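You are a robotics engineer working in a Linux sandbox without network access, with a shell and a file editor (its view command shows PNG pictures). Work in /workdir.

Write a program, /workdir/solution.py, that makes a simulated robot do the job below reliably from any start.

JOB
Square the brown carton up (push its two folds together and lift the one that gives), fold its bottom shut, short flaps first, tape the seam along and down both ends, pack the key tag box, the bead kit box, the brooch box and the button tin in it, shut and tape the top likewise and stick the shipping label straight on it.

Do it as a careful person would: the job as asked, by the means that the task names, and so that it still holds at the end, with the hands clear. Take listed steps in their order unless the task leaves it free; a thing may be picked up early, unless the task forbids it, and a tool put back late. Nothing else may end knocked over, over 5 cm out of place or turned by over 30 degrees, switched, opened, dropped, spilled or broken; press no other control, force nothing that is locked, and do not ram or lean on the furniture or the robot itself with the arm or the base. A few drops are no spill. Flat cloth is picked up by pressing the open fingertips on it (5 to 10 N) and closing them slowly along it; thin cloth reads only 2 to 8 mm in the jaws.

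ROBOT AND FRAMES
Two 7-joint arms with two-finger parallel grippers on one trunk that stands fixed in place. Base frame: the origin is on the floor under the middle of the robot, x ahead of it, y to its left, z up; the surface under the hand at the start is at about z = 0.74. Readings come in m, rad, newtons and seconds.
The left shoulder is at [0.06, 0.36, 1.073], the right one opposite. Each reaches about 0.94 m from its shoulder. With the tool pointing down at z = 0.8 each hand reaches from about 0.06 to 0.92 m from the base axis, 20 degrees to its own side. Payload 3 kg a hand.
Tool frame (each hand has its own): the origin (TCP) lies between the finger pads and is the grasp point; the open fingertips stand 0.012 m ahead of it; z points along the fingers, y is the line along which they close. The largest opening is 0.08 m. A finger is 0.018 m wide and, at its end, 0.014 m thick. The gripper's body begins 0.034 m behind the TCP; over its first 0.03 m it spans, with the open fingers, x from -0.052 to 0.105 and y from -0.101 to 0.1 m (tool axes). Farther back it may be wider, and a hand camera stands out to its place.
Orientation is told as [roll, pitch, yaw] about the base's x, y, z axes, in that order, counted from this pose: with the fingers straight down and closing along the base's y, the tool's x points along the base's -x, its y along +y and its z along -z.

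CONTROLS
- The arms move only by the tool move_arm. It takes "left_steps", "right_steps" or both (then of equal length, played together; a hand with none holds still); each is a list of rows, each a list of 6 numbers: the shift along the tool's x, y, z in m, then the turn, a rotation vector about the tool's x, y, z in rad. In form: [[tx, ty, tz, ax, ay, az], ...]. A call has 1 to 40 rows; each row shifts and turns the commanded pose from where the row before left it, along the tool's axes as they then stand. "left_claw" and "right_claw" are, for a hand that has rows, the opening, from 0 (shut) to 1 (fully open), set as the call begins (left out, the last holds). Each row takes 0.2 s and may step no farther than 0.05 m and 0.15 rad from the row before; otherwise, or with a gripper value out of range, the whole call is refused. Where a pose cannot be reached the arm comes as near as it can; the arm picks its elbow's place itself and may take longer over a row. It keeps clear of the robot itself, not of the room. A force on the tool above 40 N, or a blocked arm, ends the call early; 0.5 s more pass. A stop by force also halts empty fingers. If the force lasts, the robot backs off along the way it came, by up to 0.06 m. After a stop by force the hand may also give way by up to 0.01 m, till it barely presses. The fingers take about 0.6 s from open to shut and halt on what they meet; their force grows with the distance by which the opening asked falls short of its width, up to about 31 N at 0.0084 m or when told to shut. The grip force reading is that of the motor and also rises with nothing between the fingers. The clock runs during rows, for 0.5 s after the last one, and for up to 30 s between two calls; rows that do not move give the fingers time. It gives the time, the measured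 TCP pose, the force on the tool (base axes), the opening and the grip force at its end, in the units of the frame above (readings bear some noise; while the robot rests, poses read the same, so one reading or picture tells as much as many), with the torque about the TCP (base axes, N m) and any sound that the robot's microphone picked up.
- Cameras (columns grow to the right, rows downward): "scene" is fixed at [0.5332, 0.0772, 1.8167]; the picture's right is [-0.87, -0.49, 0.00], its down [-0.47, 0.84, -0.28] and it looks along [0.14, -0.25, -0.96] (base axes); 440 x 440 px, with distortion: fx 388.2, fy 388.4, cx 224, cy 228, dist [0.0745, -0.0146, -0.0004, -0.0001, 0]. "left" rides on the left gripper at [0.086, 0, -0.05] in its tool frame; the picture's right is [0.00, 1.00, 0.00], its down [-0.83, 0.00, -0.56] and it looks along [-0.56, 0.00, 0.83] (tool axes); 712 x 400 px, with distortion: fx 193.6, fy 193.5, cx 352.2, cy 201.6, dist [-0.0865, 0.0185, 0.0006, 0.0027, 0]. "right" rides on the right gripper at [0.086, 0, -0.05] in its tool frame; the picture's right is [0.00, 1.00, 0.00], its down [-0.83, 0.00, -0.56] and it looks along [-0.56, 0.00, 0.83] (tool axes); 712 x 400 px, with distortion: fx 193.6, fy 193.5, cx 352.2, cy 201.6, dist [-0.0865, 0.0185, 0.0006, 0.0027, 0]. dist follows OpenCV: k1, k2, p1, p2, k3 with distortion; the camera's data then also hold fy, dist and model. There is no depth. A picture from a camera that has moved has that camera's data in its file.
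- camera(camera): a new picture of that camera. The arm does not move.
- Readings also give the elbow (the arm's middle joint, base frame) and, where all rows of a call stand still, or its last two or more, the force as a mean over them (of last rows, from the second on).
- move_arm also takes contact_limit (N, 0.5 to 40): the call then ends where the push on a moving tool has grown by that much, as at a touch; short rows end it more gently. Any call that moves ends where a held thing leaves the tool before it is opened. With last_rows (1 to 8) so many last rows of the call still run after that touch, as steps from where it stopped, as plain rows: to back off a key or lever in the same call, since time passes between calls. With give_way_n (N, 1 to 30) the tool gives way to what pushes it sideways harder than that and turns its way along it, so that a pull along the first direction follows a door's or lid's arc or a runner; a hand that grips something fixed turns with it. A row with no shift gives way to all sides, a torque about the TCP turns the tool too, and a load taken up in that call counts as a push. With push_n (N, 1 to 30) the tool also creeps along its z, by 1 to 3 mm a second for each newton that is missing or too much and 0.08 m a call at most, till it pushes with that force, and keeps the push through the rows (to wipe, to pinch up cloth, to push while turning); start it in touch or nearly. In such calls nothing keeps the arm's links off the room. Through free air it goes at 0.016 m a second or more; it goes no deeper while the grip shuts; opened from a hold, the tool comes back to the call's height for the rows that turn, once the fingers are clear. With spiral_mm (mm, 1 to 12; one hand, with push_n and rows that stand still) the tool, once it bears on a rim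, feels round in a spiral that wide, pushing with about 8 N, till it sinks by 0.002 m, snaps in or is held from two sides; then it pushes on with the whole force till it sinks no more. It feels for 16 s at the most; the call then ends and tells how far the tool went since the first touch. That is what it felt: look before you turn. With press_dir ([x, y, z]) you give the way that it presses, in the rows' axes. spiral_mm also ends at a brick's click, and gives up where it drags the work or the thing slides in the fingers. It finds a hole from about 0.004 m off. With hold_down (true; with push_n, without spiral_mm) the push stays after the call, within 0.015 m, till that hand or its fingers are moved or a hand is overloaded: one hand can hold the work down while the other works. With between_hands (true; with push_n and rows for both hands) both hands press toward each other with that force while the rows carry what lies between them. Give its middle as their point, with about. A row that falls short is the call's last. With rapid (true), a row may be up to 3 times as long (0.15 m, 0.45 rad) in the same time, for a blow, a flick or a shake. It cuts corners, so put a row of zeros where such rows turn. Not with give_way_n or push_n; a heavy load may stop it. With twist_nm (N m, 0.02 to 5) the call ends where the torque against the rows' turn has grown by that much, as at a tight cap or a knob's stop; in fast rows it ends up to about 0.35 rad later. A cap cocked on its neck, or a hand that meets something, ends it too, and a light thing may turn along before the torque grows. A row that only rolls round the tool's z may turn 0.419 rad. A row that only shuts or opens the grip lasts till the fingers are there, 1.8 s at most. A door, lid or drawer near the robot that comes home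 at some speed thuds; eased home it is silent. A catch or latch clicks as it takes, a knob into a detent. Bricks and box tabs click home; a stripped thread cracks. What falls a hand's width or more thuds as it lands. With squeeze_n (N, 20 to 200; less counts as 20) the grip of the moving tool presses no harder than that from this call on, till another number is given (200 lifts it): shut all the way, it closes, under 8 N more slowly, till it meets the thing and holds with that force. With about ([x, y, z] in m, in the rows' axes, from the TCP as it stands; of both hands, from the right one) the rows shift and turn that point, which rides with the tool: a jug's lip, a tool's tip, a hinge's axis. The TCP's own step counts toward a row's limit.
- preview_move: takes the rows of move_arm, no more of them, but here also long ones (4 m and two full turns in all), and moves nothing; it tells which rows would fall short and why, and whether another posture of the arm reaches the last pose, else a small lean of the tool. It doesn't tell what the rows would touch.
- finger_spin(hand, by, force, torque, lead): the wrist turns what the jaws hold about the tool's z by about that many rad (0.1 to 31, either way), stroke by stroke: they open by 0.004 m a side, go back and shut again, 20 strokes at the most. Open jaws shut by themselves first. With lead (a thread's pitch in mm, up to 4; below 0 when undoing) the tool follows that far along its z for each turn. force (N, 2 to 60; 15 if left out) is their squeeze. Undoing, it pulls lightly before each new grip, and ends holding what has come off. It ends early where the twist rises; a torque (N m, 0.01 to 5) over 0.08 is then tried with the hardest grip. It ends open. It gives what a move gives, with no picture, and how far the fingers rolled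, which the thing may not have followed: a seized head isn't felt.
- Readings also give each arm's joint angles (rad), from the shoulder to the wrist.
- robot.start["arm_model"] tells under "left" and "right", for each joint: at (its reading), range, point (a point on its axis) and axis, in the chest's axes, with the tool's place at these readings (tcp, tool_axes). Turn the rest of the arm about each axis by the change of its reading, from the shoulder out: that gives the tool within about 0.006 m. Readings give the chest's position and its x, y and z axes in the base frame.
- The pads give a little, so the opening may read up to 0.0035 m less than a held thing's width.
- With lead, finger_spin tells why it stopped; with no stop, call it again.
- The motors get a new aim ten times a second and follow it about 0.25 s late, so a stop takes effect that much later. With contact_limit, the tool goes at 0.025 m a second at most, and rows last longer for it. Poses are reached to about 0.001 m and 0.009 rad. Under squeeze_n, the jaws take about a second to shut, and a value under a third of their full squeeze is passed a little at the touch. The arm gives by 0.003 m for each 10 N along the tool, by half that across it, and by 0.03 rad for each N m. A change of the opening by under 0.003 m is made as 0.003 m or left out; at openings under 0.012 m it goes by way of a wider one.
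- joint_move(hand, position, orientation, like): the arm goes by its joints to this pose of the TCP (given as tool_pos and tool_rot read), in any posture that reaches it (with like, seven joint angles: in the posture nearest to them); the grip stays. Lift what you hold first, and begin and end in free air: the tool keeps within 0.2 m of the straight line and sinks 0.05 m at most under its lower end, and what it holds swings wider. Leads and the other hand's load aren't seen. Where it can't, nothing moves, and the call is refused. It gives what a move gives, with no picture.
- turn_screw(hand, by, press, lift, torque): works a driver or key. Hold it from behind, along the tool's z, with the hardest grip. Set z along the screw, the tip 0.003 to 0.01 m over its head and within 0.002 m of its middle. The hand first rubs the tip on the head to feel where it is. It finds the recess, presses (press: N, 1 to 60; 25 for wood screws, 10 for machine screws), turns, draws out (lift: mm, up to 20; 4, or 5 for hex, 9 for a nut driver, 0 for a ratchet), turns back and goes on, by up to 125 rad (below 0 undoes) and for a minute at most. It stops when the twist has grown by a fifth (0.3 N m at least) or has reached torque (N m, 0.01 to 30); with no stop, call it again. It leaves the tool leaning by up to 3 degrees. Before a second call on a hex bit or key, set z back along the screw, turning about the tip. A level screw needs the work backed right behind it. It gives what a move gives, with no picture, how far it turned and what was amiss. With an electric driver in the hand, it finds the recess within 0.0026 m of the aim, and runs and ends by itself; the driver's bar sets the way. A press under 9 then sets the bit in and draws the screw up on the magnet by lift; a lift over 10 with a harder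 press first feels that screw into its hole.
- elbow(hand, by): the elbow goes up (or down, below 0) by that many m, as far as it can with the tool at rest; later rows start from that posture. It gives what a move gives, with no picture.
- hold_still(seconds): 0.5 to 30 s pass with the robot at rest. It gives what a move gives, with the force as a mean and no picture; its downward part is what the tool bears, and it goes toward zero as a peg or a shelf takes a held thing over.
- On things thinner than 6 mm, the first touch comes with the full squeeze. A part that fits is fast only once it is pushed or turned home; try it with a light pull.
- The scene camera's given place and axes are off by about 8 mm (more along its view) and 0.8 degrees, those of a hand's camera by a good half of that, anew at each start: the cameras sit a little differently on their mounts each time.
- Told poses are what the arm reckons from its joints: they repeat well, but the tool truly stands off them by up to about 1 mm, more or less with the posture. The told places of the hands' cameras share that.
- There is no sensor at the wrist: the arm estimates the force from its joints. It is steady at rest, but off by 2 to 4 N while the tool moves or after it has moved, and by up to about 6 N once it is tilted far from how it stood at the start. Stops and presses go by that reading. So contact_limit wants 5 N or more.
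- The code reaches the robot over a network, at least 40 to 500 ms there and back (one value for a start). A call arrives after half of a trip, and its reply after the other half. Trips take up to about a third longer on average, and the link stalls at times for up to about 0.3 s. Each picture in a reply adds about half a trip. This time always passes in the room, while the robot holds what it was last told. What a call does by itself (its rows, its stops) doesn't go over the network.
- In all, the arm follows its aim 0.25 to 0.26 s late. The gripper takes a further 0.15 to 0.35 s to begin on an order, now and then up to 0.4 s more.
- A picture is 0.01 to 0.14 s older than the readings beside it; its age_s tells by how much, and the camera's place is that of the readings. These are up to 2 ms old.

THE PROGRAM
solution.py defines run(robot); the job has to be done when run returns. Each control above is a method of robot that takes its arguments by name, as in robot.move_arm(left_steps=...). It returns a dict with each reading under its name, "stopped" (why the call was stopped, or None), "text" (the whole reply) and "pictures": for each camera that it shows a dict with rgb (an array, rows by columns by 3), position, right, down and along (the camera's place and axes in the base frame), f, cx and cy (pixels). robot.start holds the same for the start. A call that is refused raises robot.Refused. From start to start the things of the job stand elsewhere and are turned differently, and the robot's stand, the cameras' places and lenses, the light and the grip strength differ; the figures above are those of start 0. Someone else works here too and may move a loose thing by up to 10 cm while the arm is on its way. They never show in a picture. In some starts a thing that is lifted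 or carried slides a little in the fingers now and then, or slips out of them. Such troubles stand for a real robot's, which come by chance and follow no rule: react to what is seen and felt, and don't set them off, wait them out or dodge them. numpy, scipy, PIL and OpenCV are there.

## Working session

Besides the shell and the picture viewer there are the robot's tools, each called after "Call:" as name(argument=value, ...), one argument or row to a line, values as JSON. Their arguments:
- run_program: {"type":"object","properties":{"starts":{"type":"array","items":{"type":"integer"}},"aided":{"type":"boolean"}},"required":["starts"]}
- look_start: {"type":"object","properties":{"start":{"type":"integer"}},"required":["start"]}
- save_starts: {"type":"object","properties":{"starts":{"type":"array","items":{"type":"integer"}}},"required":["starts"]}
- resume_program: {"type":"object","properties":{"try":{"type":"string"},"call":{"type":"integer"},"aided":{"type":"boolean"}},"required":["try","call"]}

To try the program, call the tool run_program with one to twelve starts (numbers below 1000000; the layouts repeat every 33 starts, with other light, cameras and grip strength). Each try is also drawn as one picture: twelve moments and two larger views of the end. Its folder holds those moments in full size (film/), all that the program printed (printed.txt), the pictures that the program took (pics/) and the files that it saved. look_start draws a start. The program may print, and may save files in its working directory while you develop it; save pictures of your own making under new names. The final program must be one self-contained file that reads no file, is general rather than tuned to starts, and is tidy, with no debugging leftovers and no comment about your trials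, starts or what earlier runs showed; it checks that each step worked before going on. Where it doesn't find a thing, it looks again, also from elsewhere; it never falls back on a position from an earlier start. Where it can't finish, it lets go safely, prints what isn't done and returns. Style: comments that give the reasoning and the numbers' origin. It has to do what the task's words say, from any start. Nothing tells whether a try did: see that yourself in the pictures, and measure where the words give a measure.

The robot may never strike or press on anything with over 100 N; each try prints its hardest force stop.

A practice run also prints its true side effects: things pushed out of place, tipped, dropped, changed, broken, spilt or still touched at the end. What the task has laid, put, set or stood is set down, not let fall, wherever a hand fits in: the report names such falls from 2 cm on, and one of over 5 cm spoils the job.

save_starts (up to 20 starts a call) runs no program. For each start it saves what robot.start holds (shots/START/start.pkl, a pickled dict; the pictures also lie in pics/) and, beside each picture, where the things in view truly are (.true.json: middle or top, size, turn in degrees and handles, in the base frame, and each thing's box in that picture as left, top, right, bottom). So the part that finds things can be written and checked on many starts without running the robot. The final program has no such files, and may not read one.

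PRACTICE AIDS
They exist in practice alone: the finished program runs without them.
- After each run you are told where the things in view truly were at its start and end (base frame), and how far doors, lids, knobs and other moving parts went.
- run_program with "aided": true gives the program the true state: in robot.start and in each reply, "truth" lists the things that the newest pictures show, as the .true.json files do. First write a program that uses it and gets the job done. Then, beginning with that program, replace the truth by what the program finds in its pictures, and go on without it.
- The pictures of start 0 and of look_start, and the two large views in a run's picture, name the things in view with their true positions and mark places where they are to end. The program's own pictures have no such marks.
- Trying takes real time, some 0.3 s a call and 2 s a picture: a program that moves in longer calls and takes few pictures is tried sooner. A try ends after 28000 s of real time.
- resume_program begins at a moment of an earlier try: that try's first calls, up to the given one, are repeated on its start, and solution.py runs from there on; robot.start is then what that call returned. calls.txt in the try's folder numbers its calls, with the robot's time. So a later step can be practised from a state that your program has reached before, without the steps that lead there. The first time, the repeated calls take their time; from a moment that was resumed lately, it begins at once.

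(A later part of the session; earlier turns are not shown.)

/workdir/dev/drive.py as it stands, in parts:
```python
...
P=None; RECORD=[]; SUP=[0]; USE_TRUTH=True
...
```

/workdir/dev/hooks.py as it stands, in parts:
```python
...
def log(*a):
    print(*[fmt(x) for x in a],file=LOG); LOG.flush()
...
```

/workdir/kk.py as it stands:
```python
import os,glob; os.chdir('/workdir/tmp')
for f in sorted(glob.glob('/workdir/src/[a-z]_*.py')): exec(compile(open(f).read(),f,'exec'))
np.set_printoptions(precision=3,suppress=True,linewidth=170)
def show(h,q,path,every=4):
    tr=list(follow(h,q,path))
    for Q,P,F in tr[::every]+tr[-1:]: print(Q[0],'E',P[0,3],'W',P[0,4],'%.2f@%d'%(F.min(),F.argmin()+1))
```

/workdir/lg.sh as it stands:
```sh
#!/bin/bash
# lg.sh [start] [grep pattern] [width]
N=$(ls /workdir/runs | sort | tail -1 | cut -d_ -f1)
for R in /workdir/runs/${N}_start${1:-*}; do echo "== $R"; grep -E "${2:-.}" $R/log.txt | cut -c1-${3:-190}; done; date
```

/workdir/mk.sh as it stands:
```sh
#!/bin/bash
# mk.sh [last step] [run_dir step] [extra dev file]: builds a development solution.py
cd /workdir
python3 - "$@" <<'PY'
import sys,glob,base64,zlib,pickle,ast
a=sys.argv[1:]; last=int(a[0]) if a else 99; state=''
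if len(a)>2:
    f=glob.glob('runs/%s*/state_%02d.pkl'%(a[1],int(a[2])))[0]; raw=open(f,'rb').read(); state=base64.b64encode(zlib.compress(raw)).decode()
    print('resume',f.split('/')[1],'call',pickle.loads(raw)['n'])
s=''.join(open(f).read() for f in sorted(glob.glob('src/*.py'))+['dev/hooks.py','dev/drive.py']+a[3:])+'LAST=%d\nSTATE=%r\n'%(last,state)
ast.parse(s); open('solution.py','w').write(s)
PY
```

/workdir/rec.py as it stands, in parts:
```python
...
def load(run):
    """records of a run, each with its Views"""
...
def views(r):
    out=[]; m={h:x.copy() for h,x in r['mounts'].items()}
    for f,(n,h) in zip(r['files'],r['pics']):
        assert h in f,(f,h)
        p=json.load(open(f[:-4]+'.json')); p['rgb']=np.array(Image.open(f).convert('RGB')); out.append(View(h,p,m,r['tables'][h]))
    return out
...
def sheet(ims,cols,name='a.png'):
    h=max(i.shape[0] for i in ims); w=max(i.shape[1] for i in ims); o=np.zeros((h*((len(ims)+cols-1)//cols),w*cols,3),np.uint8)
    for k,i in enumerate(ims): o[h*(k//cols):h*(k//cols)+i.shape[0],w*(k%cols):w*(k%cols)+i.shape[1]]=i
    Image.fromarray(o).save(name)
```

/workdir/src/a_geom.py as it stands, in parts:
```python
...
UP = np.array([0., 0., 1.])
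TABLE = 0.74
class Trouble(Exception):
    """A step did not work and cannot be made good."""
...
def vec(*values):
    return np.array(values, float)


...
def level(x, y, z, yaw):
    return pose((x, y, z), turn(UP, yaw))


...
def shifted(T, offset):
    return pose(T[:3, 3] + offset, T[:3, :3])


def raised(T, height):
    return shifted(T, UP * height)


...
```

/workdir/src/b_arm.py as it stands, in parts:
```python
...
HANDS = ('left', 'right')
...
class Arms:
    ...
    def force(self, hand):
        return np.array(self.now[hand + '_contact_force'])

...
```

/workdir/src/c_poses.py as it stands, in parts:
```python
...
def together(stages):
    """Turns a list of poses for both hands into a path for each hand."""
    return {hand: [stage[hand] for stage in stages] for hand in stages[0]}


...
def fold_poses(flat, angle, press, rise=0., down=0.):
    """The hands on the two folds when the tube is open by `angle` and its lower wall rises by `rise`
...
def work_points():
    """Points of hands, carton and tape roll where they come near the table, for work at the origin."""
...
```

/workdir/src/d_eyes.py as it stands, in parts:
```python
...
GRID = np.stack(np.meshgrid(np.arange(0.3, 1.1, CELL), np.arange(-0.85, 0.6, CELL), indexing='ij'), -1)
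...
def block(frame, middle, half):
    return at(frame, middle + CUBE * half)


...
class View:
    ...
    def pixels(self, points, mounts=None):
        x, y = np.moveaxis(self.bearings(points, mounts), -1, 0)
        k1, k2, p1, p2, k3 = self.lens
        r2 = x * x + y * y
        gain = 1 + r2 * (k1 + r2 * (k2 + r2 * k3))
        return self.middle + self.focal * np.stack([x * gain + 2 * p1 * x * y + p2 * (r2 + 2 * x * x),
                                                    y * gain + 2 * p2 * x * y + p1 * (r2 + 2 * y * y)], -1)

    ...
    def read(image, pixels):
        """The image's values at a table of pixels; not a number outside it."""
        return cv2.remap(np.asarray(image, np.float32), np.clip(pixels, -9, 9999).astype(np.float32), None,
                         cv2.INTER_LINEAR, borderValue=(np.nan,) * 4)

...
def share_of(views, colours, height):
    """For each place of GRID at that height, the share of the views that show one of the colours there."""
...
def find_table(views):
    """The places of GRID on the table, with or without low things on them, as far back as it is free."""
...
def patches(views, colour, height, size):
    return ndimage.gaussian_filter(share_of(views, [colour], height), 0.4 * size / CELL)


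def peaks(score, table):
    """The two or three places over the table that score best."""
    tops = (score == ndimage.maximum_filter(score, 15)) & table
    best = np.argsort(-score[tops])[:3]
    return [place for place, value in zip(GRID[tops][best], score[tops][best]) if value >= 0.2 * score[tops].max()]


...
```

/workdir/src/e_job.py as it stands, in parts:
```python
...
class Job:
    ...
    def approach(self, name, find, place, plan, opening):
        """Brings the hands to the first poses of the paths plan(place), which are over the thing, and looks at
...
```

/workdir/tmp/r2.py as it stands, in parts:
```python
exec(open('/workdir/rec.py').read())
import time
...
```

Call:
run_program(
  starts=[0,9,4,13],
  aided=true,
)

```text
start 0: the program ran to its end; ended at 258 s after 135 calls; force stops 0; side effects: none; picture: runs/094_start0/film.png
truly, at the start (base frame, m): brown carton middle [0.649, -0.188, 0.742], turned -71.0 degrees; key tag box middle [0.736, 0.196, 0.754], turned 87.0 degrees; brown carton inside top [0.607, -0.202, 0.818], turned -71.0 degrees; bead kit box middle [0.615, -0.005, 0.757], turned 81.0 degrees; brooch box middle [0.767, 0.011, 0.756], turned -52.0 degrees; button tin middle [0.624, 0.091, 0.754], turned 59.0 degrees; shipping label middle [0.886, 0.009, 0.815], turned -65.0 degrees; brown carton left bottom flap middle [0.557, -0.182, 0.748], turned to 0.0 degrees (shut 90.0, open 0.0); brown carton front bottom flap middle [0.565, -0.216, 0.742], turned to 0.0 degrees (shut 90.0, open 0.0); brown carton back bottom flap middle [0.613, -0.358, 0.751], turned to 0.0 degrees (shut 90.0, open 0.0); brown carton left wall middle [0.637, -0.154, 0.748], turned to 2.0 degrees (shut 90.0, open 0.0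); brown carton back wall middle [0.697, -0.329, 0.751], turned to 178.0 degrees (shut 90.0, open 0.0); brown carton left top flap middle [0.718, -0.127, 0.748], turned to 0.0 degrees (shut 90.0, open 0.0); brown carton front top flap middle [0.733, -0.159, 0.742], turned to 0.0 degrees (shut 90.0, open 0.0); brown carton back top flap middle [0.781, -0.301, 0.751], turned to 0.0 degrees (shut 90.0, open 0.0); label feeder middle [0.91, 0.02, 0.777], turned -65.0 degrees
truly, at the end (base frame, m): brown carton middle [0.543, -0.114, 0.866], turned -87.0 degrees; key tag box middle [0.739, 0.2, 0.754], turned 0.0 degrees; brown carton inside top [0.62, -0.111, 0.911], turned -87.0 degrees; bead kit box middle [0.698, 0.32, 0.757], turned 0.0 degrees; brooch box middle [0.583, 0.34, 0.756], turned -90.0 degrees; button tin middle [0.621, 0.241, 0.754], turned 27.0 degrees; shipping label middle [0.886, 0.009, 0.815], turned -65.0 degrees; brown carton left bottom flap middle [0.615, 0.001, 0.951], turned to -0.0 degrees (shut 90.0, open 0.0); brown carton right bottom flap middle [0.625, -0.222, 0.951], turned to -0.0 degrees (shut 90.0, open 0.0); brown carton front bottom flap middle [0.543, -0.114, 0.955], turned to 0.1 degrees (shut 90.0, open 0.0); brown carton back bottom flap middle [0.697, -0.106, 0.955], turned to -0.0 degrees (shut 90.0, open 0.0); brown carton left wall middle [0.615, 0.001, 0.866], turned to 90.4 degrees (shut 90.0, open 0.0); brown carton right wall middle [0.625, -0.222, 0.866], turned to 90.4 degrees (shut 90.0, open 0.0); brown carton back wall middle [0.697, -0.106, 0.866], turned to 89.6 degrees (shut 90.0, open 0.0); brown carton left top flap middle [0.615, 0.001, 0.782], turned to -0.0 degrees (shut 90.0, open 0.0); brown carton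 right top flap middle [0.625, -0.222, 0.782], turned to 0.1 degrees (shut 90.0, open 0.0)
truly, parts that move: brown carton left bottom flap turns from 90 (shut) to 0 (open) degrees: 0 at the start, 0 to 0 on the way, -0 at the end; brown carton front bottom flap turns from 90 (shut) to 0 (open) degrees: 0 at the start, 0 to 0.1 on the way, 0.1 at the end; brown carton back bottom flap turns from 90 (shut) to 0 (open) degrees: 0 at the start, 0 to 0 on the way, -0 at the end; brown carton left wall turns from 90 (shut) to 0 (open) degrees: 2 at the start, 2 to 135 on the way, 90.4 at the end; brown carton back wall turns from 90 (shut) to 0 (open) degrees: 178 at the start, 45 to 178 on the way, 89.6 at the end; brown carton left top flap turns from 90 (shut) to 0 (open) degrees: 0 at the start, 0 to 0 on the way, -0 at the end; brown carton front top flap turns from 90 (shut) to 0 (open) degrees: 0 at the start, 0 to 0.1 on the way, 0.1 at the end; brown carton back top flap turns from 90 (shut) to 0 (open) degrees: 0 at the start, -0.2 to 0 on the way, -0.2 at the end

start 9: the program ran to its end; ended at 252 s after 125 calls; force stops 1, the hardest at 40 N; side effects: order carton is still touched; order carton back is still touched; order carton left is still touched; picture: runs/094_start9/film.png
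truly, at the start (base frame, m): brown carton middle [0.622, -0.173, 0.742], turned 17.0 degrees; key tag box middle [0.607, 0.346, 0.754], turned -96.0 degrees; brown carton inside top [0.635, -0.215, 0.818], turned 17.0 degrees; bead kit box middle [0.54, 0.166, 0.757], turned 138.0 degrees; brooch box middle [0.694, 0.132, 0.756], turned 110.0 degrees; button tin middle [0.498, -0.017, 0.754], turned 19.0 degrees; shipping label middle [0.781, 0.131, 0.815], turned -94.0 degrees; brown carton left wall middle [0.589, -0.183, 0.748], turned to 2.0 degrees (shut 90.0, open 0.0); brown carton left bottom flap middle [0.613, -0.264, 0.748], turned to 0.0 degrees (shut 90.0, open 0.0); brown carton left top flap middle [0.564, -0.101, 0.748], turned to 0.0 degrees (shut 90.0, open 0.0); brown carton front bottom flap middle [0.648, -0.258, 0.742], turned to 0.0 degrees (shut 90.0, open 0.0); brown carton front top flap middle [0.597, -0.088, 0.742], turned to 0.0 degrees (shut 90.0, open 0.0); label feeder middle [0.807, 0.129, 0.777], turned -94.0 degrees; brown carton back top flap middle [0.741, -0.045, 0.751], turned to 0.0 degrees (shut 90.0, open 0.0); brown carton back wall middle [0.766, -0.13, 0.751], turned to 178.0 degrees (shut 90.0, open 0.0); red tape gun middle [0.641, -0.468, 0.769], turned 16.0 degrees
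truly, at the end (base frame, m): brown carton middle [0.591, -0.017, 0.765], turned -91.0 degrees; key tag box middle [0.607, 0.346, 0.754], turned -96.0 degrees; brown carton inside top [0.546, -0.025, 0.841], turned -91.0 degrees; bead kit box middle [0.582, 0.24, 0.757], turned -180.0 degrees; brooch box middle [0.68, 0.258, 0.756], turned 90.0 degrees; button tin middle [0.482, 0.28, 0.754], turned 22.0 degrees; shipping label middle [0.781, 0.131, 0.815], turned -94.0 degrees; brown carton right wall middle [0.587, -0.202, 0.749], turned to 4.9 degrees (shut 90.0, open 0.0); brown carton left wall middle [0.591, 0.017, 0.78], turned to 4.9 degrees (shut 90.0, open 0.0); brown carton back wall middle [0.587, -0.167, 0.764], turned to 175.1 degrees (shut 90.0, open 0.0); brown carton right bottom flap middle [0.502, -0.2, 0.749], turned to -0.0 degrees (shut 90.0, open 0.0); brown carton left bottom flap middle [0.506, 0.019, 0.78], turned to -0.0 degrees (shut 90.0, open 0.0); brown carton right top flap middle [0.672, -0.203, 0.749], turned to -0.0 degrees (shut 90.0, open 0.0); brown carton left top flap middle [0.676, 0.015, 0.779], turned to 0.1 degrees (shut 90.0, open 0.0); brown carton back bottom flap middle [0.499, -0.166, 0.764], turned to 0.4 degrees (shut 90.0, open 0.0); brown carton back top flap middle [0.676, -0.169, 0.763], turned to 0.4 degrees (shut 90.0, open 0.0)
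truly, parts that move: brown carton left wall turns from 90 (shut) to 0 (open) degrees: 2 at the start, 2 to 4.9 on the way, 4.9 at the end; brown carton left bottom flap turns from 90 (shut) to 0 (open) degrees: 0 at the start, 0 to 0 on the way, -0 at the end; brown carton left top flap turns from 90 (shut) to 0 (open) degrees: 0 at the start, 0 to 0.4 on the way, 0.1 at the end; brown carton front bottom flap turns from 90 (shut) to 0 (open) degrees: 0 at the start, 0 to 0.1 on the way, 0.1 at the end; brown carton front top flap turns from 90 (shut) to 0 (open) degrees: 0 at the start, 0 to 0.1 on the way, 0.1 at the end; brown carton back top flap turns from 90 (shut) to 0 (open) degrees: 0 at the start, 0 to 0.6 on the way, 0.4 at the end; brown carton back wall turns from 90 (shut) to 0 (open) degrees: 178 at the start, 175.1 to 178 on the way, 175.1 at the end; brown carton right top flap turns from 90 (shut) to 0 (open) degrees: -0 at the start, -0.1 to -0 on the way, -0 at the end
FAILED squaring the carton up Trouble('stopped in row 4 (right hand): the force on the tool passed its limit at 40 N (the readings are from after the stop); the commanded pose is n

start 4: the program ran to its end; ended at 45 s after 30 calls; force stops 0; side effects: none; picture: runs/094_start4/film.png
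truly, at the start (base frame, m): brown carton middle [0.578, -0.154, 0.742], turned -99.0 degrees; key tag box middle [0.502, 0.026, 0.754], turned -16.0 degrees; brown carton inside top [0.533, -0.147, 0.818], turned -99.0 degrees; bead kit box middle [0.46, 0.125, 0.757], turned -90.0 degrees; brooch box middle [0.652, 0.025, 0.756], turned 80.0 degrees; button tin middle [0.568, 0.123, 0.754], turned 123.0 degrees; shipping label middle [0.746, 0.017, 0.815], turned -105.0 degrees; brown carton back wall middle [0.554, -0.302, 0.751], turned to 178.0 degrees (shut 90.0, open 0.0); brown carton back top flap middle [0.642, -0.316, 0.751], turned to 0.0 degrees (shut 90.0, open 0.0); brown carton back bottom flap middle [0.467, -0.288, 0.751], turned to 0.0 degrees (shut 90.0, open 0.0); brown carton front top flap middle [0.665, -0.168, 0.742], turned to 0.0 degrees (shut 90.0, open 0.0); brown carton left wall middle [0.583, -0.119, 0.748], turned to 2.0 degrees (shut 90.0, open 0.0); brown carton front bottom flap middle [0.49, -0.14, 0.742], turned to 0.0 degrees (shut 90.0, open 0.0); brown carton left top flap middle [0.667, -0.132, 0.748], turned to 0.0 degrees (shut 90.0, open 0.0); label feeder middle [0.771, 0.01, 0.777], turned -105.0 degrees; red tape gun middle [0.596, -0.574, 0.769], turned 10.0 degrees
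truly, at the end (base frame, m): brown carton middle [0.578, -0.154, 0.742], turned -99.0 degrees; key tag box middle [0.502, 0.026, 0.754], turned -16.0 degrees; brown carton inside top [0.533, -0.147, 0.818], turned -99.0 degrees; bead kit box middle [0.46, 0.125, 0.757], turned -90.0 degrees; brooch box middle [0.652, 0.025, 0.756], turned 80.0 degrees; button tin middle [0.569, 0.123, 0.754], turned 148.0 degrees; shipping label middle [0.746, 0.017, 0.815], turned -105.0 degrees; label feeder middle [0.771, 0.01, 0.777], turned -105.0 degrees; brown carton left bottom flap middle [0.499, -0.106, 0.748], turned to 0.0 degrees (shut 90.0, open 0.0); brown carton left wall middle [0.583, -0.119, 0.748], turned to 2.0 degrees (shut 90.0, open 0.0); brown carton left top flap middle [0.667, -0.132, 0.748], turned to 0.0 degrees (shut 90.0, open 0.0); brown carton front bottom flap middle [0.49, -0.14, 0.742], turned to 0.0 degrees (shut 90.0, open 0.0); brown carton front top flap middle [0.665, -0.168, 0.742], turned to 0.0 degrees (shut 90.0, open 0.0); brown carton back bottom flap middle [0.467, -0.288, 0.751], turned to 0.0 degrees (shut 90.0, open 0.0); brown carton back wall middle [0.554, -0.302, 0.751], turned to 178.0 degrees (shut 90.0, open 0.0)
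truly, parts that move: brown carton back wall turns from 90 (shut) to 0 (open) degrees: 178 at the start, 178 to 178 on the way, 178 at the end; brown carton back top flap turns from 90 (shut) to 0 (open) degrees: 0 at the start, 0 to 0 on the way, 0 at the end; brown carton back bottom flap turns from 90 (shut) to 0 (open) degrees: 0 at the start, 0 to 0 on the way, 0 at the end; brown carton front top flap turns from 90 (shut) to 0 (open) degrees: 0 at the start, 0 to 0 on the way, 0 at the end; brown carton left wall turns from 90 (shut) to 0 (open) degrees: 2 at the start, 2 to 2 on the way, 2 at the end; brown carton front bottom flap turns from 90 (shut) to 0 (open) degrees: 0 at the start, 0 to 0 on the way, 0 at the end; brown carton left top flap turns from 90 (shut) to 0 (open) degrees: 0 at the start, 0 to 0 on the way, 0 at the end; brown carton left bottom flap turns from 90 (shut) to 0 (open) degrees: 0 at the start, 0 to 0 on the way, 0 at the end
FAILED making room Slipped('stopped in row 4 (left hand): the held thing left the tool; the commanded pose is now the measured one')

start 13: the program ran to its end; ended at 87 s after 44 calls; force stops 0; side effects: none; picture: runs/094_start13/film.png
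truly, at the start (base frame, m): brown carton middle [0.625, -0.175, 0.742], turned -90.0 degrees; key tag box middle [0.713, 0.14, 0.754], turned -6.0 degrees; brown carton inside top [0.58, -0.175, 0.818], turned -90.0 degrees; bead kit box middle [0.518, -0.006, 0.757], turned 67.0 degrees; brooch box middle [0.457, 0.146, 0.756], turned 78.0 degrees; button tin middle [0.597, 0.182, 0.754], turned 148.0 degrees; shipping label middle [0.76, 0.04, 0.815], turned -90.0 degrees; brown carton back wall middle [0.625, -0.325, 0.751], turned to 178.0 degrees (shut 90.0, open 0.0); brown carton back top flap middle [0.714, -0.325, 0.751], turned to 0.0 degrees (shut 90.0, open 0.0); brown carton back bottom flap middle [0.536, -0.325, 0.751], turned to 0.0 degrees (shut 90.0, open 0.0); brown carton right wall middle [0.625, -0.36, 0.744], turned to 2.0 degrees (shut 90.0, open 0.0); brown carton left wall middle [0.625, -0.14, 0.748], turned to 2.0 degrees (shut 90.0, open 0.0); brown carton front top flap middle [0.714, -0.175, 0.742], turned to 0.0 degrees (shut 90.0, open 0.0); brown carton front bottom flap middle [0.536, -0.175, 0.742], turned to 0.0 degrees (shut 90.0, open 0.0); brown carton left top flap middle [0.71, -0.14, 0.748], turned to 0.0 degrees (shut 90.0, open 0.0); brown carton right bottom flap middle [0.54, -0.36, 0.744], turned to -0.0 degrees (shut 90.0, open 0.0)
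truly, at the end (base frame, m): key tag box middle [0.713, 0.14, 0.754], turned -6.0 degrees; brown carton inside top [0.58, -0.175, 0.818], turned -90.0 degrees; bead kit box middle [0.518, -0.006, 0.757], turned 67.0 degrees; brooch box middle [0.457, 0.146, 0.756], turned 78.0 degrees; button tin middle [0.606, 0.239, 0.754], turned 149.0 degrees; shipping label middle [0.76, 0.04, 0.815], turned -90.0 degrees
truly, parts that move: brown carton back wall turns from 90 (shut) to 0 (open) degrees: 178 at the start, 178 to 178 on the way, 178 at the end; brown carton back top flap turns from 90 (shut) to 0 (open) degrees: 0 at the start, 0 to 0 on the way, 0 at the end; brown carton back bottom flap turns from 90 (shut) to 0 (open) degrees: 0 at the start, 0 to 0 on the way, 0 at the end; brown carton right wall turns from 90 (shut) to 0 (open) degrees: 2 at the start, 2 to 2 on the way, 2 at the end; brown carton left wall turns from 90 (shut) to 0 (open) degrees: 2 at the start, 2 to 2 on the way, 2 at the end; brown carton front top flap turns from 90 (shut) to 0 (open) degrees: 0 at the start, 0 to 0 on the way, 0 at the end; brown carton front bottom flap turns from 90 (shut) to 0 (open) degrees: 0 at the start, 0 to 0 on the way, 0 at the end; brown carton left top flap turns from 90 (shut) to 0 (open) degrees: 0 at the start, 0 to 0 on the way, 0 at the end
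FAILED making room Trouble('the brooch box is out of reach')
```

```bash
cd /workdir && ./lg.sh 0 "SEE|STEP|FAIL|>>|REF" 150 | tail -n +10; ./lg.sh 9 "." 150 | tail -22;  ./lg.sh 4 "." 150 | tail -14; ./lg.sh 13 "SEE|STEP|FAIL|>>|REF" 150 | tail -8
```

```text
STEP 1 making room call 18 t22 site [0.62 -0.11]
  SEE#22 good button tin at [0.626 0.094 0.938] e 1.6 3.0 0.0 s1.00
  SEE#35 good bead kit box at [0.614 -0.002 -99.338] e -0.9 2.8 -0.3 s1.00
  SEE#47 good key tag box at [0.736 0.199 -93.034] e -0.3 2.6 -0.0 s0.72
  SEE#59 good brooch box at [0.768 0.014 38.002] e 1.4 2.9 0.0 s1.00
  SEE#74 flat at [0.672 -0.26 -70.748] e -1.9 -0.6 0.3 s0.41
  SEE#83 flat at [0.63 -0.111 -89.733] e 3.4 -1.1 0.3 s0.49
  SEE#88 flat at [0.631 -0.111 -89.857] e 3.7 -0.8 0.1 s0.49
  SEE#96 flat at [0.625 -0.109 -89.524] e 2.5 -0.8 0.5 s0.50
STEP 2 squaring the carton up call 96 t167 site [0.62 -0.11]
  SEE#102 flat at [0.624 -0.108 -88.477] e 1.6 -0.1 1.5 s0.36
  SEE#122 tube at [0.623 -0.117 -88.326] skew 8 flaps [1 0 3 -5] e 1.3 -1.2 0.1 s0.59 true z0.818 [nan nan -0 -0] walls [82 98 82]
STEP 3 standing it bottom up call 122 t221 site [0.62 -0.11]
  SEE#135 box at [0.621 -0.111 -87.412] skew -1 flaps [1 3 -2 0] e 1.4 -1.4 1.5 s0.75 true z0.866 [-0 -0 -0 0] walls [90 90 90]
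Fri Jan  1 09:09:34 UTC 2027
#105 t218  L [0.539 0.014 0.762] F[-9.2 2.6 15.5] w0.0000 R [0.608 -0.195 0.765] F[-1.3 -2.1 18.4] w0.0000 
#106 t221  L [0.556 0.017 0.809] F[0.9 0.9 -0.3] w0.0000 R [0.604 -0.198 0.809] F[-1.6 0 -0.9] w0.0000 
#107 t224  L [0.475 0.06 1.1] F[-0.6 -1 -0.9] w0.0000 
#108 t228  R [0.475 -0.24 1.1] F[-1 0.4 0.1] w0.0000 
#109 t230  L [0.475 0.06 1.034] F[1 -1.7 1.2] w0.0801 R [0.475 -0.24 1.035] F[0 0.4 -0.7] w0.0801 
  SEE#111 flat at [0.587 -0.087 -90.993] e -0.5 2.3 0.0 s0.82
STEP 2 squaring the carton up call 111 t230 site [0.58 -0.09]
#112 t234  L [0.591 0.121 1.1] F[0.1 0.8 1.8] w0.0801 
#113 t235  R [0.475 -0.24 1.1] F[0.8 -0.4 -0.2] w0.0801 
#114 t238 joint_move R [0.584 -0.294 1.1] F[-1.6 0.4 -1] w0.0801 q[-0.26 -0.08 0.37 2.08 0.04 1.14 -1.46] 
#115 t240  L [0.59 0.12 0.853] F[-1.2 -1.4 1.3] w0.0801 R [0.583 -0.293 0.852] F[-1.2 0.2 0.2] w0.0801 
  SEE#117 flat at [0.587 -0.092 -90.871] e -0.8 -3.0 0.1 s0.56
#118 t243  L [0.59 0.115 0.783] F[-0.7 -0.3 0.2] w0.0600 R [0.584 -0.299 0.782] F[-0.5 -1 0.8] w0.0399 
#119 t244  L [0.59 0.115 0.753] F[0.2 -0.6 1] w0.0399 R [0.584 -0.299 0.752] F[-1.5 1.2 0.7] w0.0399 
#120 t246  L [0.59 0.102 0.753] F[0.9 13.8 2.2] w0.0401 R [0.584 -0.285 0.752] F[-0.3 -13.9 -0.6] w0.0399 
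#121 t249  L [0.59 0.1 0.792] F[0.3 16.4 0.2] w0.0399 R [0.584 -0.285 0.752] F[-0.6 -14 -1.7] w0.0399 
#122 t250  L [0.592 0.1 0.792] F[0.1 3.5 -1.3] w0.0399 R [0.584 -0.286 0.752] F[0 -2.3 -1.8] w0.0399 >> stopped in row 4 (right hand): the force on th
FAILED squaring the carton up Trouble('stopped in row 4 (right hand): the force on the tool passed its limit at 40 N (the readings are from after the 
  TRUTH#123  bbf=0 btf=0 bw=175 lbf=-0 ltf=0 lw=5 rbf=-0 rtf=-0 rw=5 carton [0.591, -0.017, 0.765] yaw -91.0 tilt 7
  TRUTH#124  bbf=0 btf=0 bw=175 lbf=-0 ltf=0 lw=5 rbf=-0 rtf=-0 rw=5 carton [0.591, -0.017, 0.765] yaw -91.0 tilt 7
  TRUTH#125  bbf=0 btf=0 bw=175 lbf=-0 ltf=0 lw=5 rbf=-0 rtf=-0 rw=5 carton [0.591, -0.017, 0.765] yaw -91.0 tilt 7
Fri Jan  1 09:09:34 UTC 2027
#19 t30  R [0.686 -0.357 1.1] F[-0.5 -0.9 -1.7] w0.0799 
#20 t33 joint_move R [0.354 -0.53 1.16] F[-0.2 -1 1.2] w0.0799 q[0.46 -1.16 -0.81 2.49 -0.44 1.44 -0.96] 
#21 t38  L [0.571 0.123 1.1] F[-0.1 0.2 -0.3] w0.0799 
#22 t40  L [0.571 0.123 0.836] F[-0.3 0.6 0.2] w0.0799 
  SEE#23 good button tin at [0.568 0.126 0.808] e -0.0 2.7 -0.0 s1.00
#24 t41  L [0.568 0.126 0.791] F[-0.1 -0.6 0.3] w0.0670 
#25 t42  L [0.568 0.126 0.762] F[0.2 -0.1 -0.3] w0.0670 
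#26 t44  L [0.568 0.126 0.762] F[0.3 0.1 -0.4] w0.0503 
#27 t45  L [0.568 0.126 0.837] F[-0.3 0.5 -1] w0.0432 >> stopped in row 4 (left hand): the held thing left the tool; the commanded pose is now the mea
FAILED making room Slipped('stopped in row 4 (left hand): the held thing left the tool; the commanded pose is now the measured one') move:279 < pick:1
  TRUTH#28  bbf=0 bw=178 fbf=0 ftf=0 lbf=0 ltf=0 lw=2 carton [0.578, -0.154, 0.742] yaw -99.0 tilt 0
  TRUTH#29  bbf=0 bw=178 fbf=0 ftf=0 lbf=0 ltf=0 lw=2 carton [0.578, -0.154, 0.742] yaw -99.0 tilt 0
  TRUTH#30  bbf=0 bw=178 fbf=0 ftf=0 lbf=0 ltf=0 lw=2 carton [0.578, -0.154, 0.742] yaw -99.0 tilt 0
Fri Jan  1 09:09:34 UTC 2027
  SEE#18 label at [0.76 0.04 -0.238] e -0.4 0.0 -0.2 s0.55
STEP 1 making room call 18 t30 site [0.62 -0.11]
  SEE#23 good button tin at [0.594 0.183 0.971] e -3.0 1.3 -0.0 s1.00
  SEE#35 good brooch box at None NONE s0.33
  SEE#38 good brooch box at None NONE s0.00
  SEE#41 good brooch box at [0.536 -0.649 -77.591] e 78.8 -795.0 -65.6 s0.64
FAILED making room Trouble('the brooch box is out of reach') plan:1047 < approach:888 < pick:1050 < put_aside:1079 < make_room:975
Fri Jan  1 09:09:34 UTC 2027
```

```bash
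cd /workdir && grep -A22 "^STEP 2" runs/094_start0/log.txt | cut -c1-140 | tail -17; ls runs | tr '\n' ' ' | cut -c1-1500; echo; sed -n 1,40p dev/e3.py | cut -c1-200
```

```text
#103 t179  L [0.618 0.099 0.782] F[-0.3 -1.1 0.7] w0.0500 R [0.628 -0.315 0.783] F[0 0.1 0.4] w0.0399 
#104 t180  L [0.618 0.099 0.753] F[-1.6 0.7 3] w0.0399 R [0.629 -0.316 0.753] F[-1 -1 0.4] w0.0399 
#105 t182  L [0.619 0.086 0.753] F[-1.6 14 4.9] w0.0397 R [0.629 -0.301 0.753] F[-0.7 -9.9 1.9] w0.0399 
#106 t184  L [0.619 0.084 0.79] F[-1.1 13.4 -0.6] w0.0399 R [0.628 -0.302 0.752] F[-0.1 -13.5 -0.3] w0.0399 
#107 t185  L [0.62 0.082 0.79] F[-2.5 31.4 3.7] w0.0399 R [0.628 -0.301 0.752] F[-1.8 -31.8 0.8] w0.0399 
#108 t188  L [0.62 0.079 0.754] F[-3 18.7 8.4] w0.0399 R [0.628 -0.294 0.811] F[-1.3 -13.7 2.5] w0.0399 
#109 t192  L [0.62 0.034 0.766] F[0.1 1.9 -0.8] w0.0399 R [0.627 -0.25 0.894] F[-3.3 -3.5 2.4] w0.0399 
#110 t196  L [0.618 0.058 0.766] F[-0.7 1.1 -4] w0.0399 R [0.625 -0.183 0.896] F[-2.6 -2.5 3] w0.0399 
#111 t197  R [0.625 -0.183 0.896] F[-3 -1.8 5.6] w0.0399 
#112 t200  L [0.616 0.186 0.917] F[0 0 -1.7] w0.0399 
#113 t203  R [0.624 -0.13 0.865] F[-2.4 0.2 2] w0.0399 
#114 t205  R [0.624 -0.117 0.856] F[-2 -4.5 8.8] w0.0399 
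#115 t209  R [0.627 -0.239 0.9] F[-2.9 -0.6 3.8] w0.0399 
#116 t211  R [0.627 -0.269 0.958] F[-2.6 -1.3 0.6] w0.0399 
#117 t215  R [0.519 -0.258 1.114] F[-0.4 -0.5 -0.5] w0.0399 
#118 t216  L [0.616 0.187 1.102] F[0.6 0.7 -0.7] w0.0399 
#119 t220 joint_move L [0.519 0.041 1.114] F[1.2 0 -2] w0.0399 q[-1.03 0.84 1.86 2.17 -0.9 1.03 0.24] 
002_start1 004_start1 005_start1 006_start1 007_start4 008_start4 009_start4 010_start1 011_start1 012_start1 013_start4 014_start4 015_start4 016_start4 017_start4 018_start4 019_start4 020_start4 021_start4 022_start4 023_start4 024_start4 025_start4 026_start4 027_start4 028_start4 029_start4 030_start4 031_start4 032_start4 033_start4 034_start4 035_start4 036_start4 037_start12 037_start25 037_start4 038_start4 039_start4 040_start4 041_start4 042_start20 043_start15 044_start15 045_start15 046_start15 047_start15 048_start15 049_start28 050_start15 050_start29 051_start15 052_start15 053_start15 054_start15 055_start15 056_start15 057_start15 058_start15 059_start15 060_start15 061_start15 062_start15 063_start15 064_start15 065_start15 066_start15 067_start15 068_start15 069_start15 070_start15 071_start15 072_start15 073_start15 074_start15 075_start15 076_start15 077_start15 078_start15 079_start15 080_start15 081_start15 082_start15 083_start15 084_start15 085_start15 086_start15 087_start15 088_start15 089_start15 090_start15 091_start15 092_start15 093_start0 093_start13 093_start4 093_start9 094_start0 094_start13 094_start4 094_start9 

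def run(robot):
    b=Arms(robot)
    t=b.truth['brown carton']
    C=pose((*t['centre'][:2],TABLE),Rz(t['yaw']))   # x: left fold -> right fold, y: to the top flaps
    ex=C[:3,0]; ey=C[:3,1]
    def Lp(x,z,tilt):   # camera outward
        R=axes(-UP*cosd(tilt)+ex*sind(tilt),-ex)
        return tip_pose(at(C,(x,0,z)),R,(-0.009,0,0.012))
    def Rp(x,z,tilt):   # camera inward
        R=axes(-UP*cosd(tilt)-ex*sind(tilt),-ex)
        return tip_pose(at(C,(x,0,z+0.018*sind(tilt))),R,(0.009,0,0.012))
    b.move(left=Lp(-0.122,0.08,0),right=Rp(0.275,0.08,0),claw={'left':0.04,'right':0.04})
    b.move(left=Lp(-0.122,0.001,0),right=Rp(0.275,0.001,0),step=0.01)
    b.move(left=Lp(-0.111+0.003,0.001,0),right=Rp(0.261-0.003,0.001,0),step=0.004)
    # small lift, then growing push
    z=0.03
    xl=0.261-np.sqrt(0.372**2-z**2)
    for pre in (0.003,0.006,0.008,0.010,0.012,0.014):
        b.move(left=Lp(xl+pre,0.001+z,0),right=Rp(0.261-pre,0.001,0),step=0.004)
    b.tell('scene')
    def at_angle(a,pre=0.004):
        sh=0.22*(1-cosd(a))*0.5
        return Lp(0.111+pre-sh-0.222*cosd(a),0.001+0.22*sind(a)-0.004,0),Rp(0.261-pre-sh,0.001,max(0,a-35))
    def goto(seq,pre=0.004):
        P=[at_angle(a,pre) for a in seq]
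        b.move(left=[p[0] for p in P],right=[p[1] for p in P],step=0.01)
    goto([25,30]); b.tell(); goto([40,50,60]); b.tell('scene','60')
    b.wait(10); log(b.force('left'),b.force('right')); b.tell('scene','held')
    goto([50,40]);goto([30]); b.tell(); goto([20],0.002); b.tell()
    b.move(left=shifted(b.aim['left'],-0.04*ex),step=0.005);b.tell('scene','free')
    b.wait(10); b.tell('scene','free 10 s')
    b.tell('right'); b.tell('left')
```

```bash
cd /workdir && cat > dev/q1.py <<'EOF'
def square_up(self):
    def plan(flat):
        stages = [fold_poses(flat, angle, 0.003) for angle in range(0, 136, 5)]
        return {hand: [raised(fold_poses(flat, 0, -0.012)[hand], 0.1)] + together(stages)[hand][:count] for hand, count in (('left', 22), ('right', 28))}
    flat = self.approach('flat carton', self.see_flat, self.flat, plan, 0.08)
    move, across = self.arms.move, flat[:3, 0]
    def lifted(press,l=0.,r=0.):
        p = fold_poses(flat, 0, press); sh=(l-r)**2/0.744
        return {'left': shifted(p['left'], UP*l + across*sh),'right':raised(p['right'],r)}
    move({hand: raised(T, 0.03) for hand, T in fold_poses(flat, 0, -0.012).items()}, opening={hand: 0.04 for hand in HANDS}, step=0.02)
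    move(fold_poses(flat, 0, -0.012), step=0.012)
    move(fold_poses(flat, 0, 0.007), step=0.004)
    def t(tag):
        P.camera(camera='scene'); T=P.truth
        log('  Q',tag,'F %.1f %.1f'%(-self.arms.force('left')@across,self.arms.force('right')@across),[T[n]['now'] for n in ('left wall','right wall','back wall') if n in P.fresh][:1],T['back wall']['centre'][2])
    t('flat')
    EXP(self,move,lifted,t)
    raise Trouble('end')
Job.square_up=square_up
def EXP(self,move,lifted,t):
    move(lifted(0.007,0.04),step=0.006); t('lifted')
    for p in (0.01,0.013):
        move(lifted(p,0.04),step=0.003); t(p)
    for k in range(2): self.robot.hold_still(seconds=5); t('5s')
    for l,r in ((0.04,0.02),(0.04,0.04),(0.02,0.04),(0.0,0.04)):
        move(lifted(0.013,l,r),step=0.006); t((l,r))
EOF
./mk.sh 2 094_start9 2 dev/q1.py
```

```text
resume 094_start9 call 111
```

Call:
resume_program(
  try="094_start9",
  call=111,
  aided=true,
)

```text
start 9: the program ran to its end; ended at 276 s after 31 calls; force stops 0; side effects: order carton right is still touched; order carton left is still touched; picture: runs/095_start9/film.png
truly, at the start (base frame, m): brown carton middle [0.622, -0.173, 0.742], turned 17.0 degrees; key tag box middle [0.607, 0.346, 0.754], turned -96.0 degrees; brown carton inside top [0.635, -0.215, 0.818], turned 17.0 degrees; bead kit box middle [0.54, 0.166, 0.757], turned 138.0 degrees; brooch box middle [0.694, 0.132, 0.756], turned 110.0 degrees; button tin middle [0.498, -0.017, 0.754], turned 19.0 degrees; shipping label middle [0.781, 0.131, 0.815], turned -94.0 degrees; brown carton left wall middle [0.589, -0.183, 0.748], turned to 2.0 degrees (shut 90.0, open 0.0); brown carton left bottom flap middle [0.613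, -0.264, 0.748], turned to 0.0 degrees (shut 90.0, open 0.0); brown carton left top flap middle [0.564, -0.101, 0.748], turned to 0.0 degrees (shut 90.0, open 0.0); brown carton front bottom flap middle [0.648, -0.258, 0.742], turned to 0.0 degrees (shut 90.0, open 0.0); brown carton front top flap middle [0.597, -0.088, 0.742], turned to 0.0 degrees (shut 90.0, open 0.0); label feeder middle [0.807, 0.129, 0.777], turned -94.0 degrees; brown carton back top flap middle [0.741, -0.045, 0.751], turned to 0.0 degrees (shut 90.0, open 0.0); brown carton back wall middle [0.766, -0.13, 0.751], turned to 178.0 degrees (shut 90.0, open 0.0); red tape gun middle [0.641, -0.468, 0.769], turned 16.0 degrees
truly, at the end (base frame, m): brown carton middle [0.59, -0.022, 0.742], turned -91.0 degrees; key tag box middle [0.607, 0.346, 0.754], turned -96.0 degrees; brown carton inside top [0.545, -0.021, 0.818], turned -91.0 degrees; bead kit box middle [0.582, 0.24, 0.757], turned -180.0 degrees; brooch box middle [0.68, 0.258, 0.756], turned 90.0 degrees; button tin middle [0.482, 0.28, 0.754], turned 22.0 degrees; shipping label middle [0.781, 0.131, 0.815], turned -94.0 degrees; brown carton left wall middle [0.591, 0.018, 0.77], turned to 19.2 degrees (shut 90.0, open 0.0); brown carton right wall middle [0.587, -0.203, 0.767], turned to 19.2 degrees (shut 90.0, open 0.0); brown carton left top flap middle [0.676, 0.017, 0.77], turned to 0.2 degrees (shut 90.0, open 0.0); brown carton left bottom flap middle [0.506, 0.019, 0.77], turned to -0.0 degrees (shut 90.0, open 0.0); brown carton right bottom flap middle [0.502, -0.202, 0.766], turned to -0.0 degrees (shut 90.0, open 0.0); brown carton back wall middle [0.588, -0.163, 0.795], turned to 160.8 degrees (shut 90.0, open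 0.0); brown carton right top flap middle [0.672, -0.204, 0.766], turned to -0.0 degrees (shut 90.0, open 0.0); brown carton back bottom flap middle [0.499, -0.162, 0.795], turned to 0.4 degrees (shut 90.0, open 0.0); brown carton front top flap middle [0.679, -0.023, 0.742], turned to 0.1 degrees (shut 90.0, open 0.0)
truly, parts that move: brown carton left wall turns from 90 (shut) to 0 (open) degrees: 2 at the start, 2 to 28 on the way, 19.2 at the end; brown carton left bottom flap turns from 90 (shut) to 0 (open) degrees: 0 at the start, 0 to 0 on the way, -0 at the end; brown carton left top flap turns from 90 (shut) to 0 (open) degrees: 0 at the start, 0 to 0.4 on the way, 0.2 at the end; brown carton front bottom flap turns from 90 (shut) to 0 (open) degrees: 0 at the start, 0 to 0.1 on the way, 0.1 at the end; brown carton front top flap turns from 90 (shut) to 0 (open) degrees: 0 at the start, 0 to 0.1 on the way, 0.1 at the end; brown carton back top flap turns from 90 (shut) to 0 (open) degrees: 0 at the start, 0 to 0.6 on the way, 0.4 at the end; brown carton back wall turns from 90 (shut) to 0 (open) degrees: 178 at the start, 152 to 178 on the way, 160.8 at the end; brown carton right top flap turns from 90 (shut) to 0 (open) degrees: -0 at the start, -0.1 to -0 on the way, -0 at the end
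FAILED squaring the carton up Trouble('end')
```

```bash
cd /workdir && ./lg.sh 9 " Q |FAIL|>>" 150
```

```text
== /workdir/runs/095_start9
  Q flat F 13.2 11.5 [2.0] 0.751
  Q lifted F 16.5 14.0 [2.0] 0.762
  Q 0.01 F 22.2 18.9 [12.0] 0.77
  Q 0.013 F 23.1 24.7 [12.2] 0.77
  Q 5s F 23.1 24.7 [12.2] 0.77
  Q 5s F 23.1 24.7 [12.2] 0.77
  Q (0.04, 0.02) F 21.7 20.5 [19.6] 0.79
  Q (0.04, 0.04) F 18.2 14.2 [28.0] 0.811
  Q (0.02, 0.04) F 19.1 16.4 [23.9] 0.804
  Q (0.0, 0.04) F 20.3 19.0 [19.2] 0.795
FAILED squaring the carton up Trouble('end') square_up:1532 < run:1508
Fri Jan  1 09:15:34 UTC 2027
```

```bash
cd /workdir && cat > tmp/r3.py <<'EOF'
exec(open('/workdir/rec.py').read())
R=load('094_start13'); tab=find_table(views(R[0])); ims=[]
for r in R[8:10]:
    V=views(r); sc=patches(V,'pink',TABLE+0.025,0.05); print(peaks(sc,tab),sc.max(),V[0].table)
    ims+=[np.dstack([tab*100,sc/sc.max()*255,share_of(V,['pink'],TABLE+0.025)*255])[::-1,::-1].astype(np.uint8).repeat(2,0).repeat(2,1),np.array(Image.open(r['files'][0]).convert('RGB'))[:320,60:640]]
    t=r['truth']['brooch box']; uv=V[0].pixels(block(level(*t['centre'],t['yaw']),0,vec(.03,.025,.016)*0.9)).astype(int); print(V[0].tint[uv[:,1],uv[:,0]].T)
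    uv=V[0].pixels(vec(0.52,0.2,0.74)).astype(int); print('table',V[0].tint[uv[1],uv[0]])
sheet(ims,2)
EOF
python3 tmp/r3.py
```

```text
[array([ 0.485, -0.04 ])] 0.31543230489263946 [-0.111  0.041  4.965]
[[ 0.135  0.166  0.483  0.367  0.134  0.194  0.506  0.434]
 [-0.161 -0.032 -0.03  -0.022 -0.163 -0.016 -0.013 -0.024]]
table [-0.003  0.004]
[array([ 0.725, -0.68 ])] 0.571871578044792 [-0.111  0.041  4.965]
[[ 0.138  0.214  0.293  0.341  0.333  0.272  0.24   0.443]
 [-0.14  -0.039 -0.009 -0.016  0.018 -0.017  0.015 -0.012]]
table [0.009 0.013]
```

View /workdir/tmp/a.png

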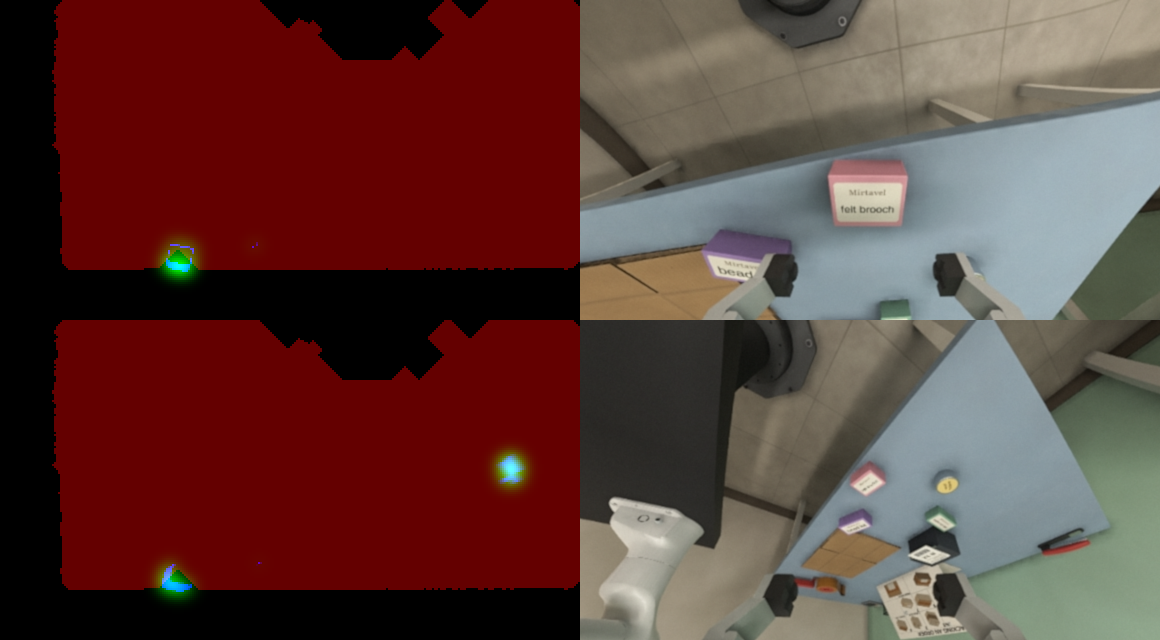

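```bash
cd /workdir && cat > tmp/r3.py <<'EOF'
exec(open('/workdir/rec.py').read())
ims=[]
for s in (0,4,9,13):
    R=load('094_start%d'%s); V=views(R[0])
    w=share_of(V,['white'],TABLE); b=share_of(V,['table'],TABLE)
    rgb=[]
    for v in V:
        px=v.pixels(np.insert(GRID,2,TABLE,2)); rgb.append(v.read(np.array(Image.open(R[0]['files'][len(rgb)]).convert('RGB')),px))
    med=np.nan_to_num(np.nanmedian(rgb,0))
    ims+=[np.dstack([w*255,(ndimage.gaussian_filter(w,2)>0.45)*120,b*255])[::-1,::-1].astype(np.uint8).repeat(2,0).repeat(2,1),med[::-1,::-1].astype(np.uint8).repeat(2,0).repeat(2,1)]
sheet(ims,2)
print(work_points().max(0),work_points().min(0))
EOF
python3 tmp/r3.py 2>&1 | tail -1
```

```text
[0.227 0.408 1.118] [-0.305 -0.408  0.739]
```

View /workdir/tmp/a.png

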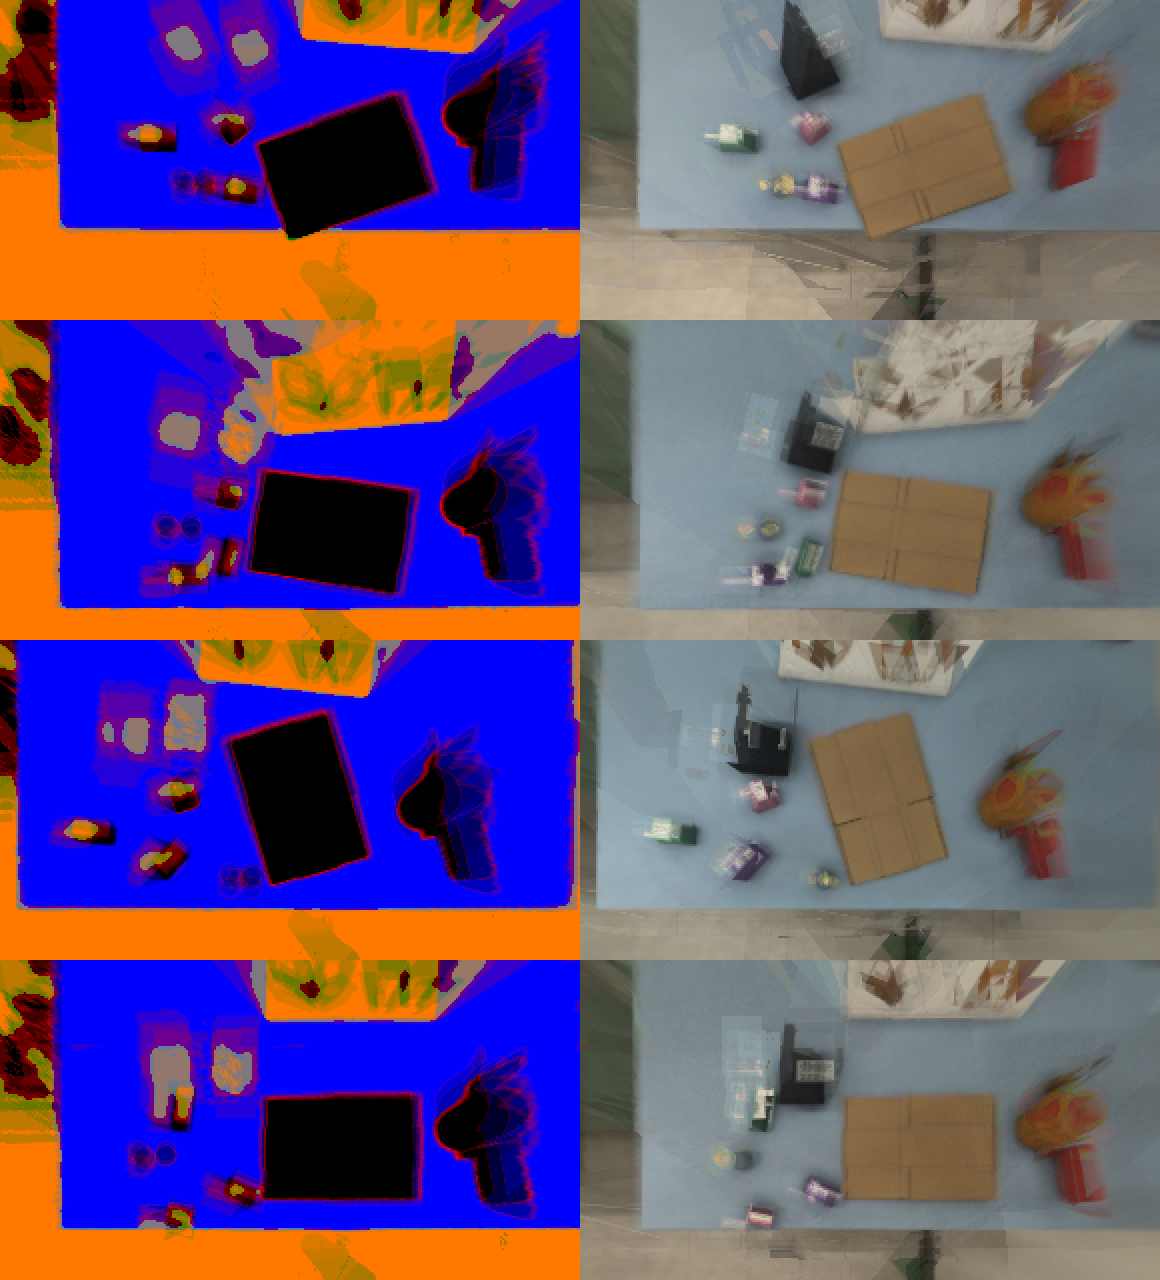

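```bash
cd /workdir && cat > tmp/r4.py <<'EOF'
exec(open('/workdir/rec.py').read())
ims=[]
for s in (0,4,9,13):
    R=load('094_start%d'%s); r=R[0]; V=views(r)
    for h in HANDS:
        L=np.max([v.light for v in V if v.hand==h],0)
        ims.append(cv2.resize(cv2.applyColorMap(np.clip(L*200,0,255).astype(np.uint8),cv2.COLORMAP_TURBO)[250:330,225:485,::-1],None,fx=2.5,fy=2.5,interpolation=0))
ims.append(cv2.resize(np.array(Image.open(r['files'][2]).convert('RGB'))[250:330,225:485],None,fx=2.5,fy=2.5))
sheet(ims,2)
EOF
python3 tmp/r4.py
```

```text
(no output)
```

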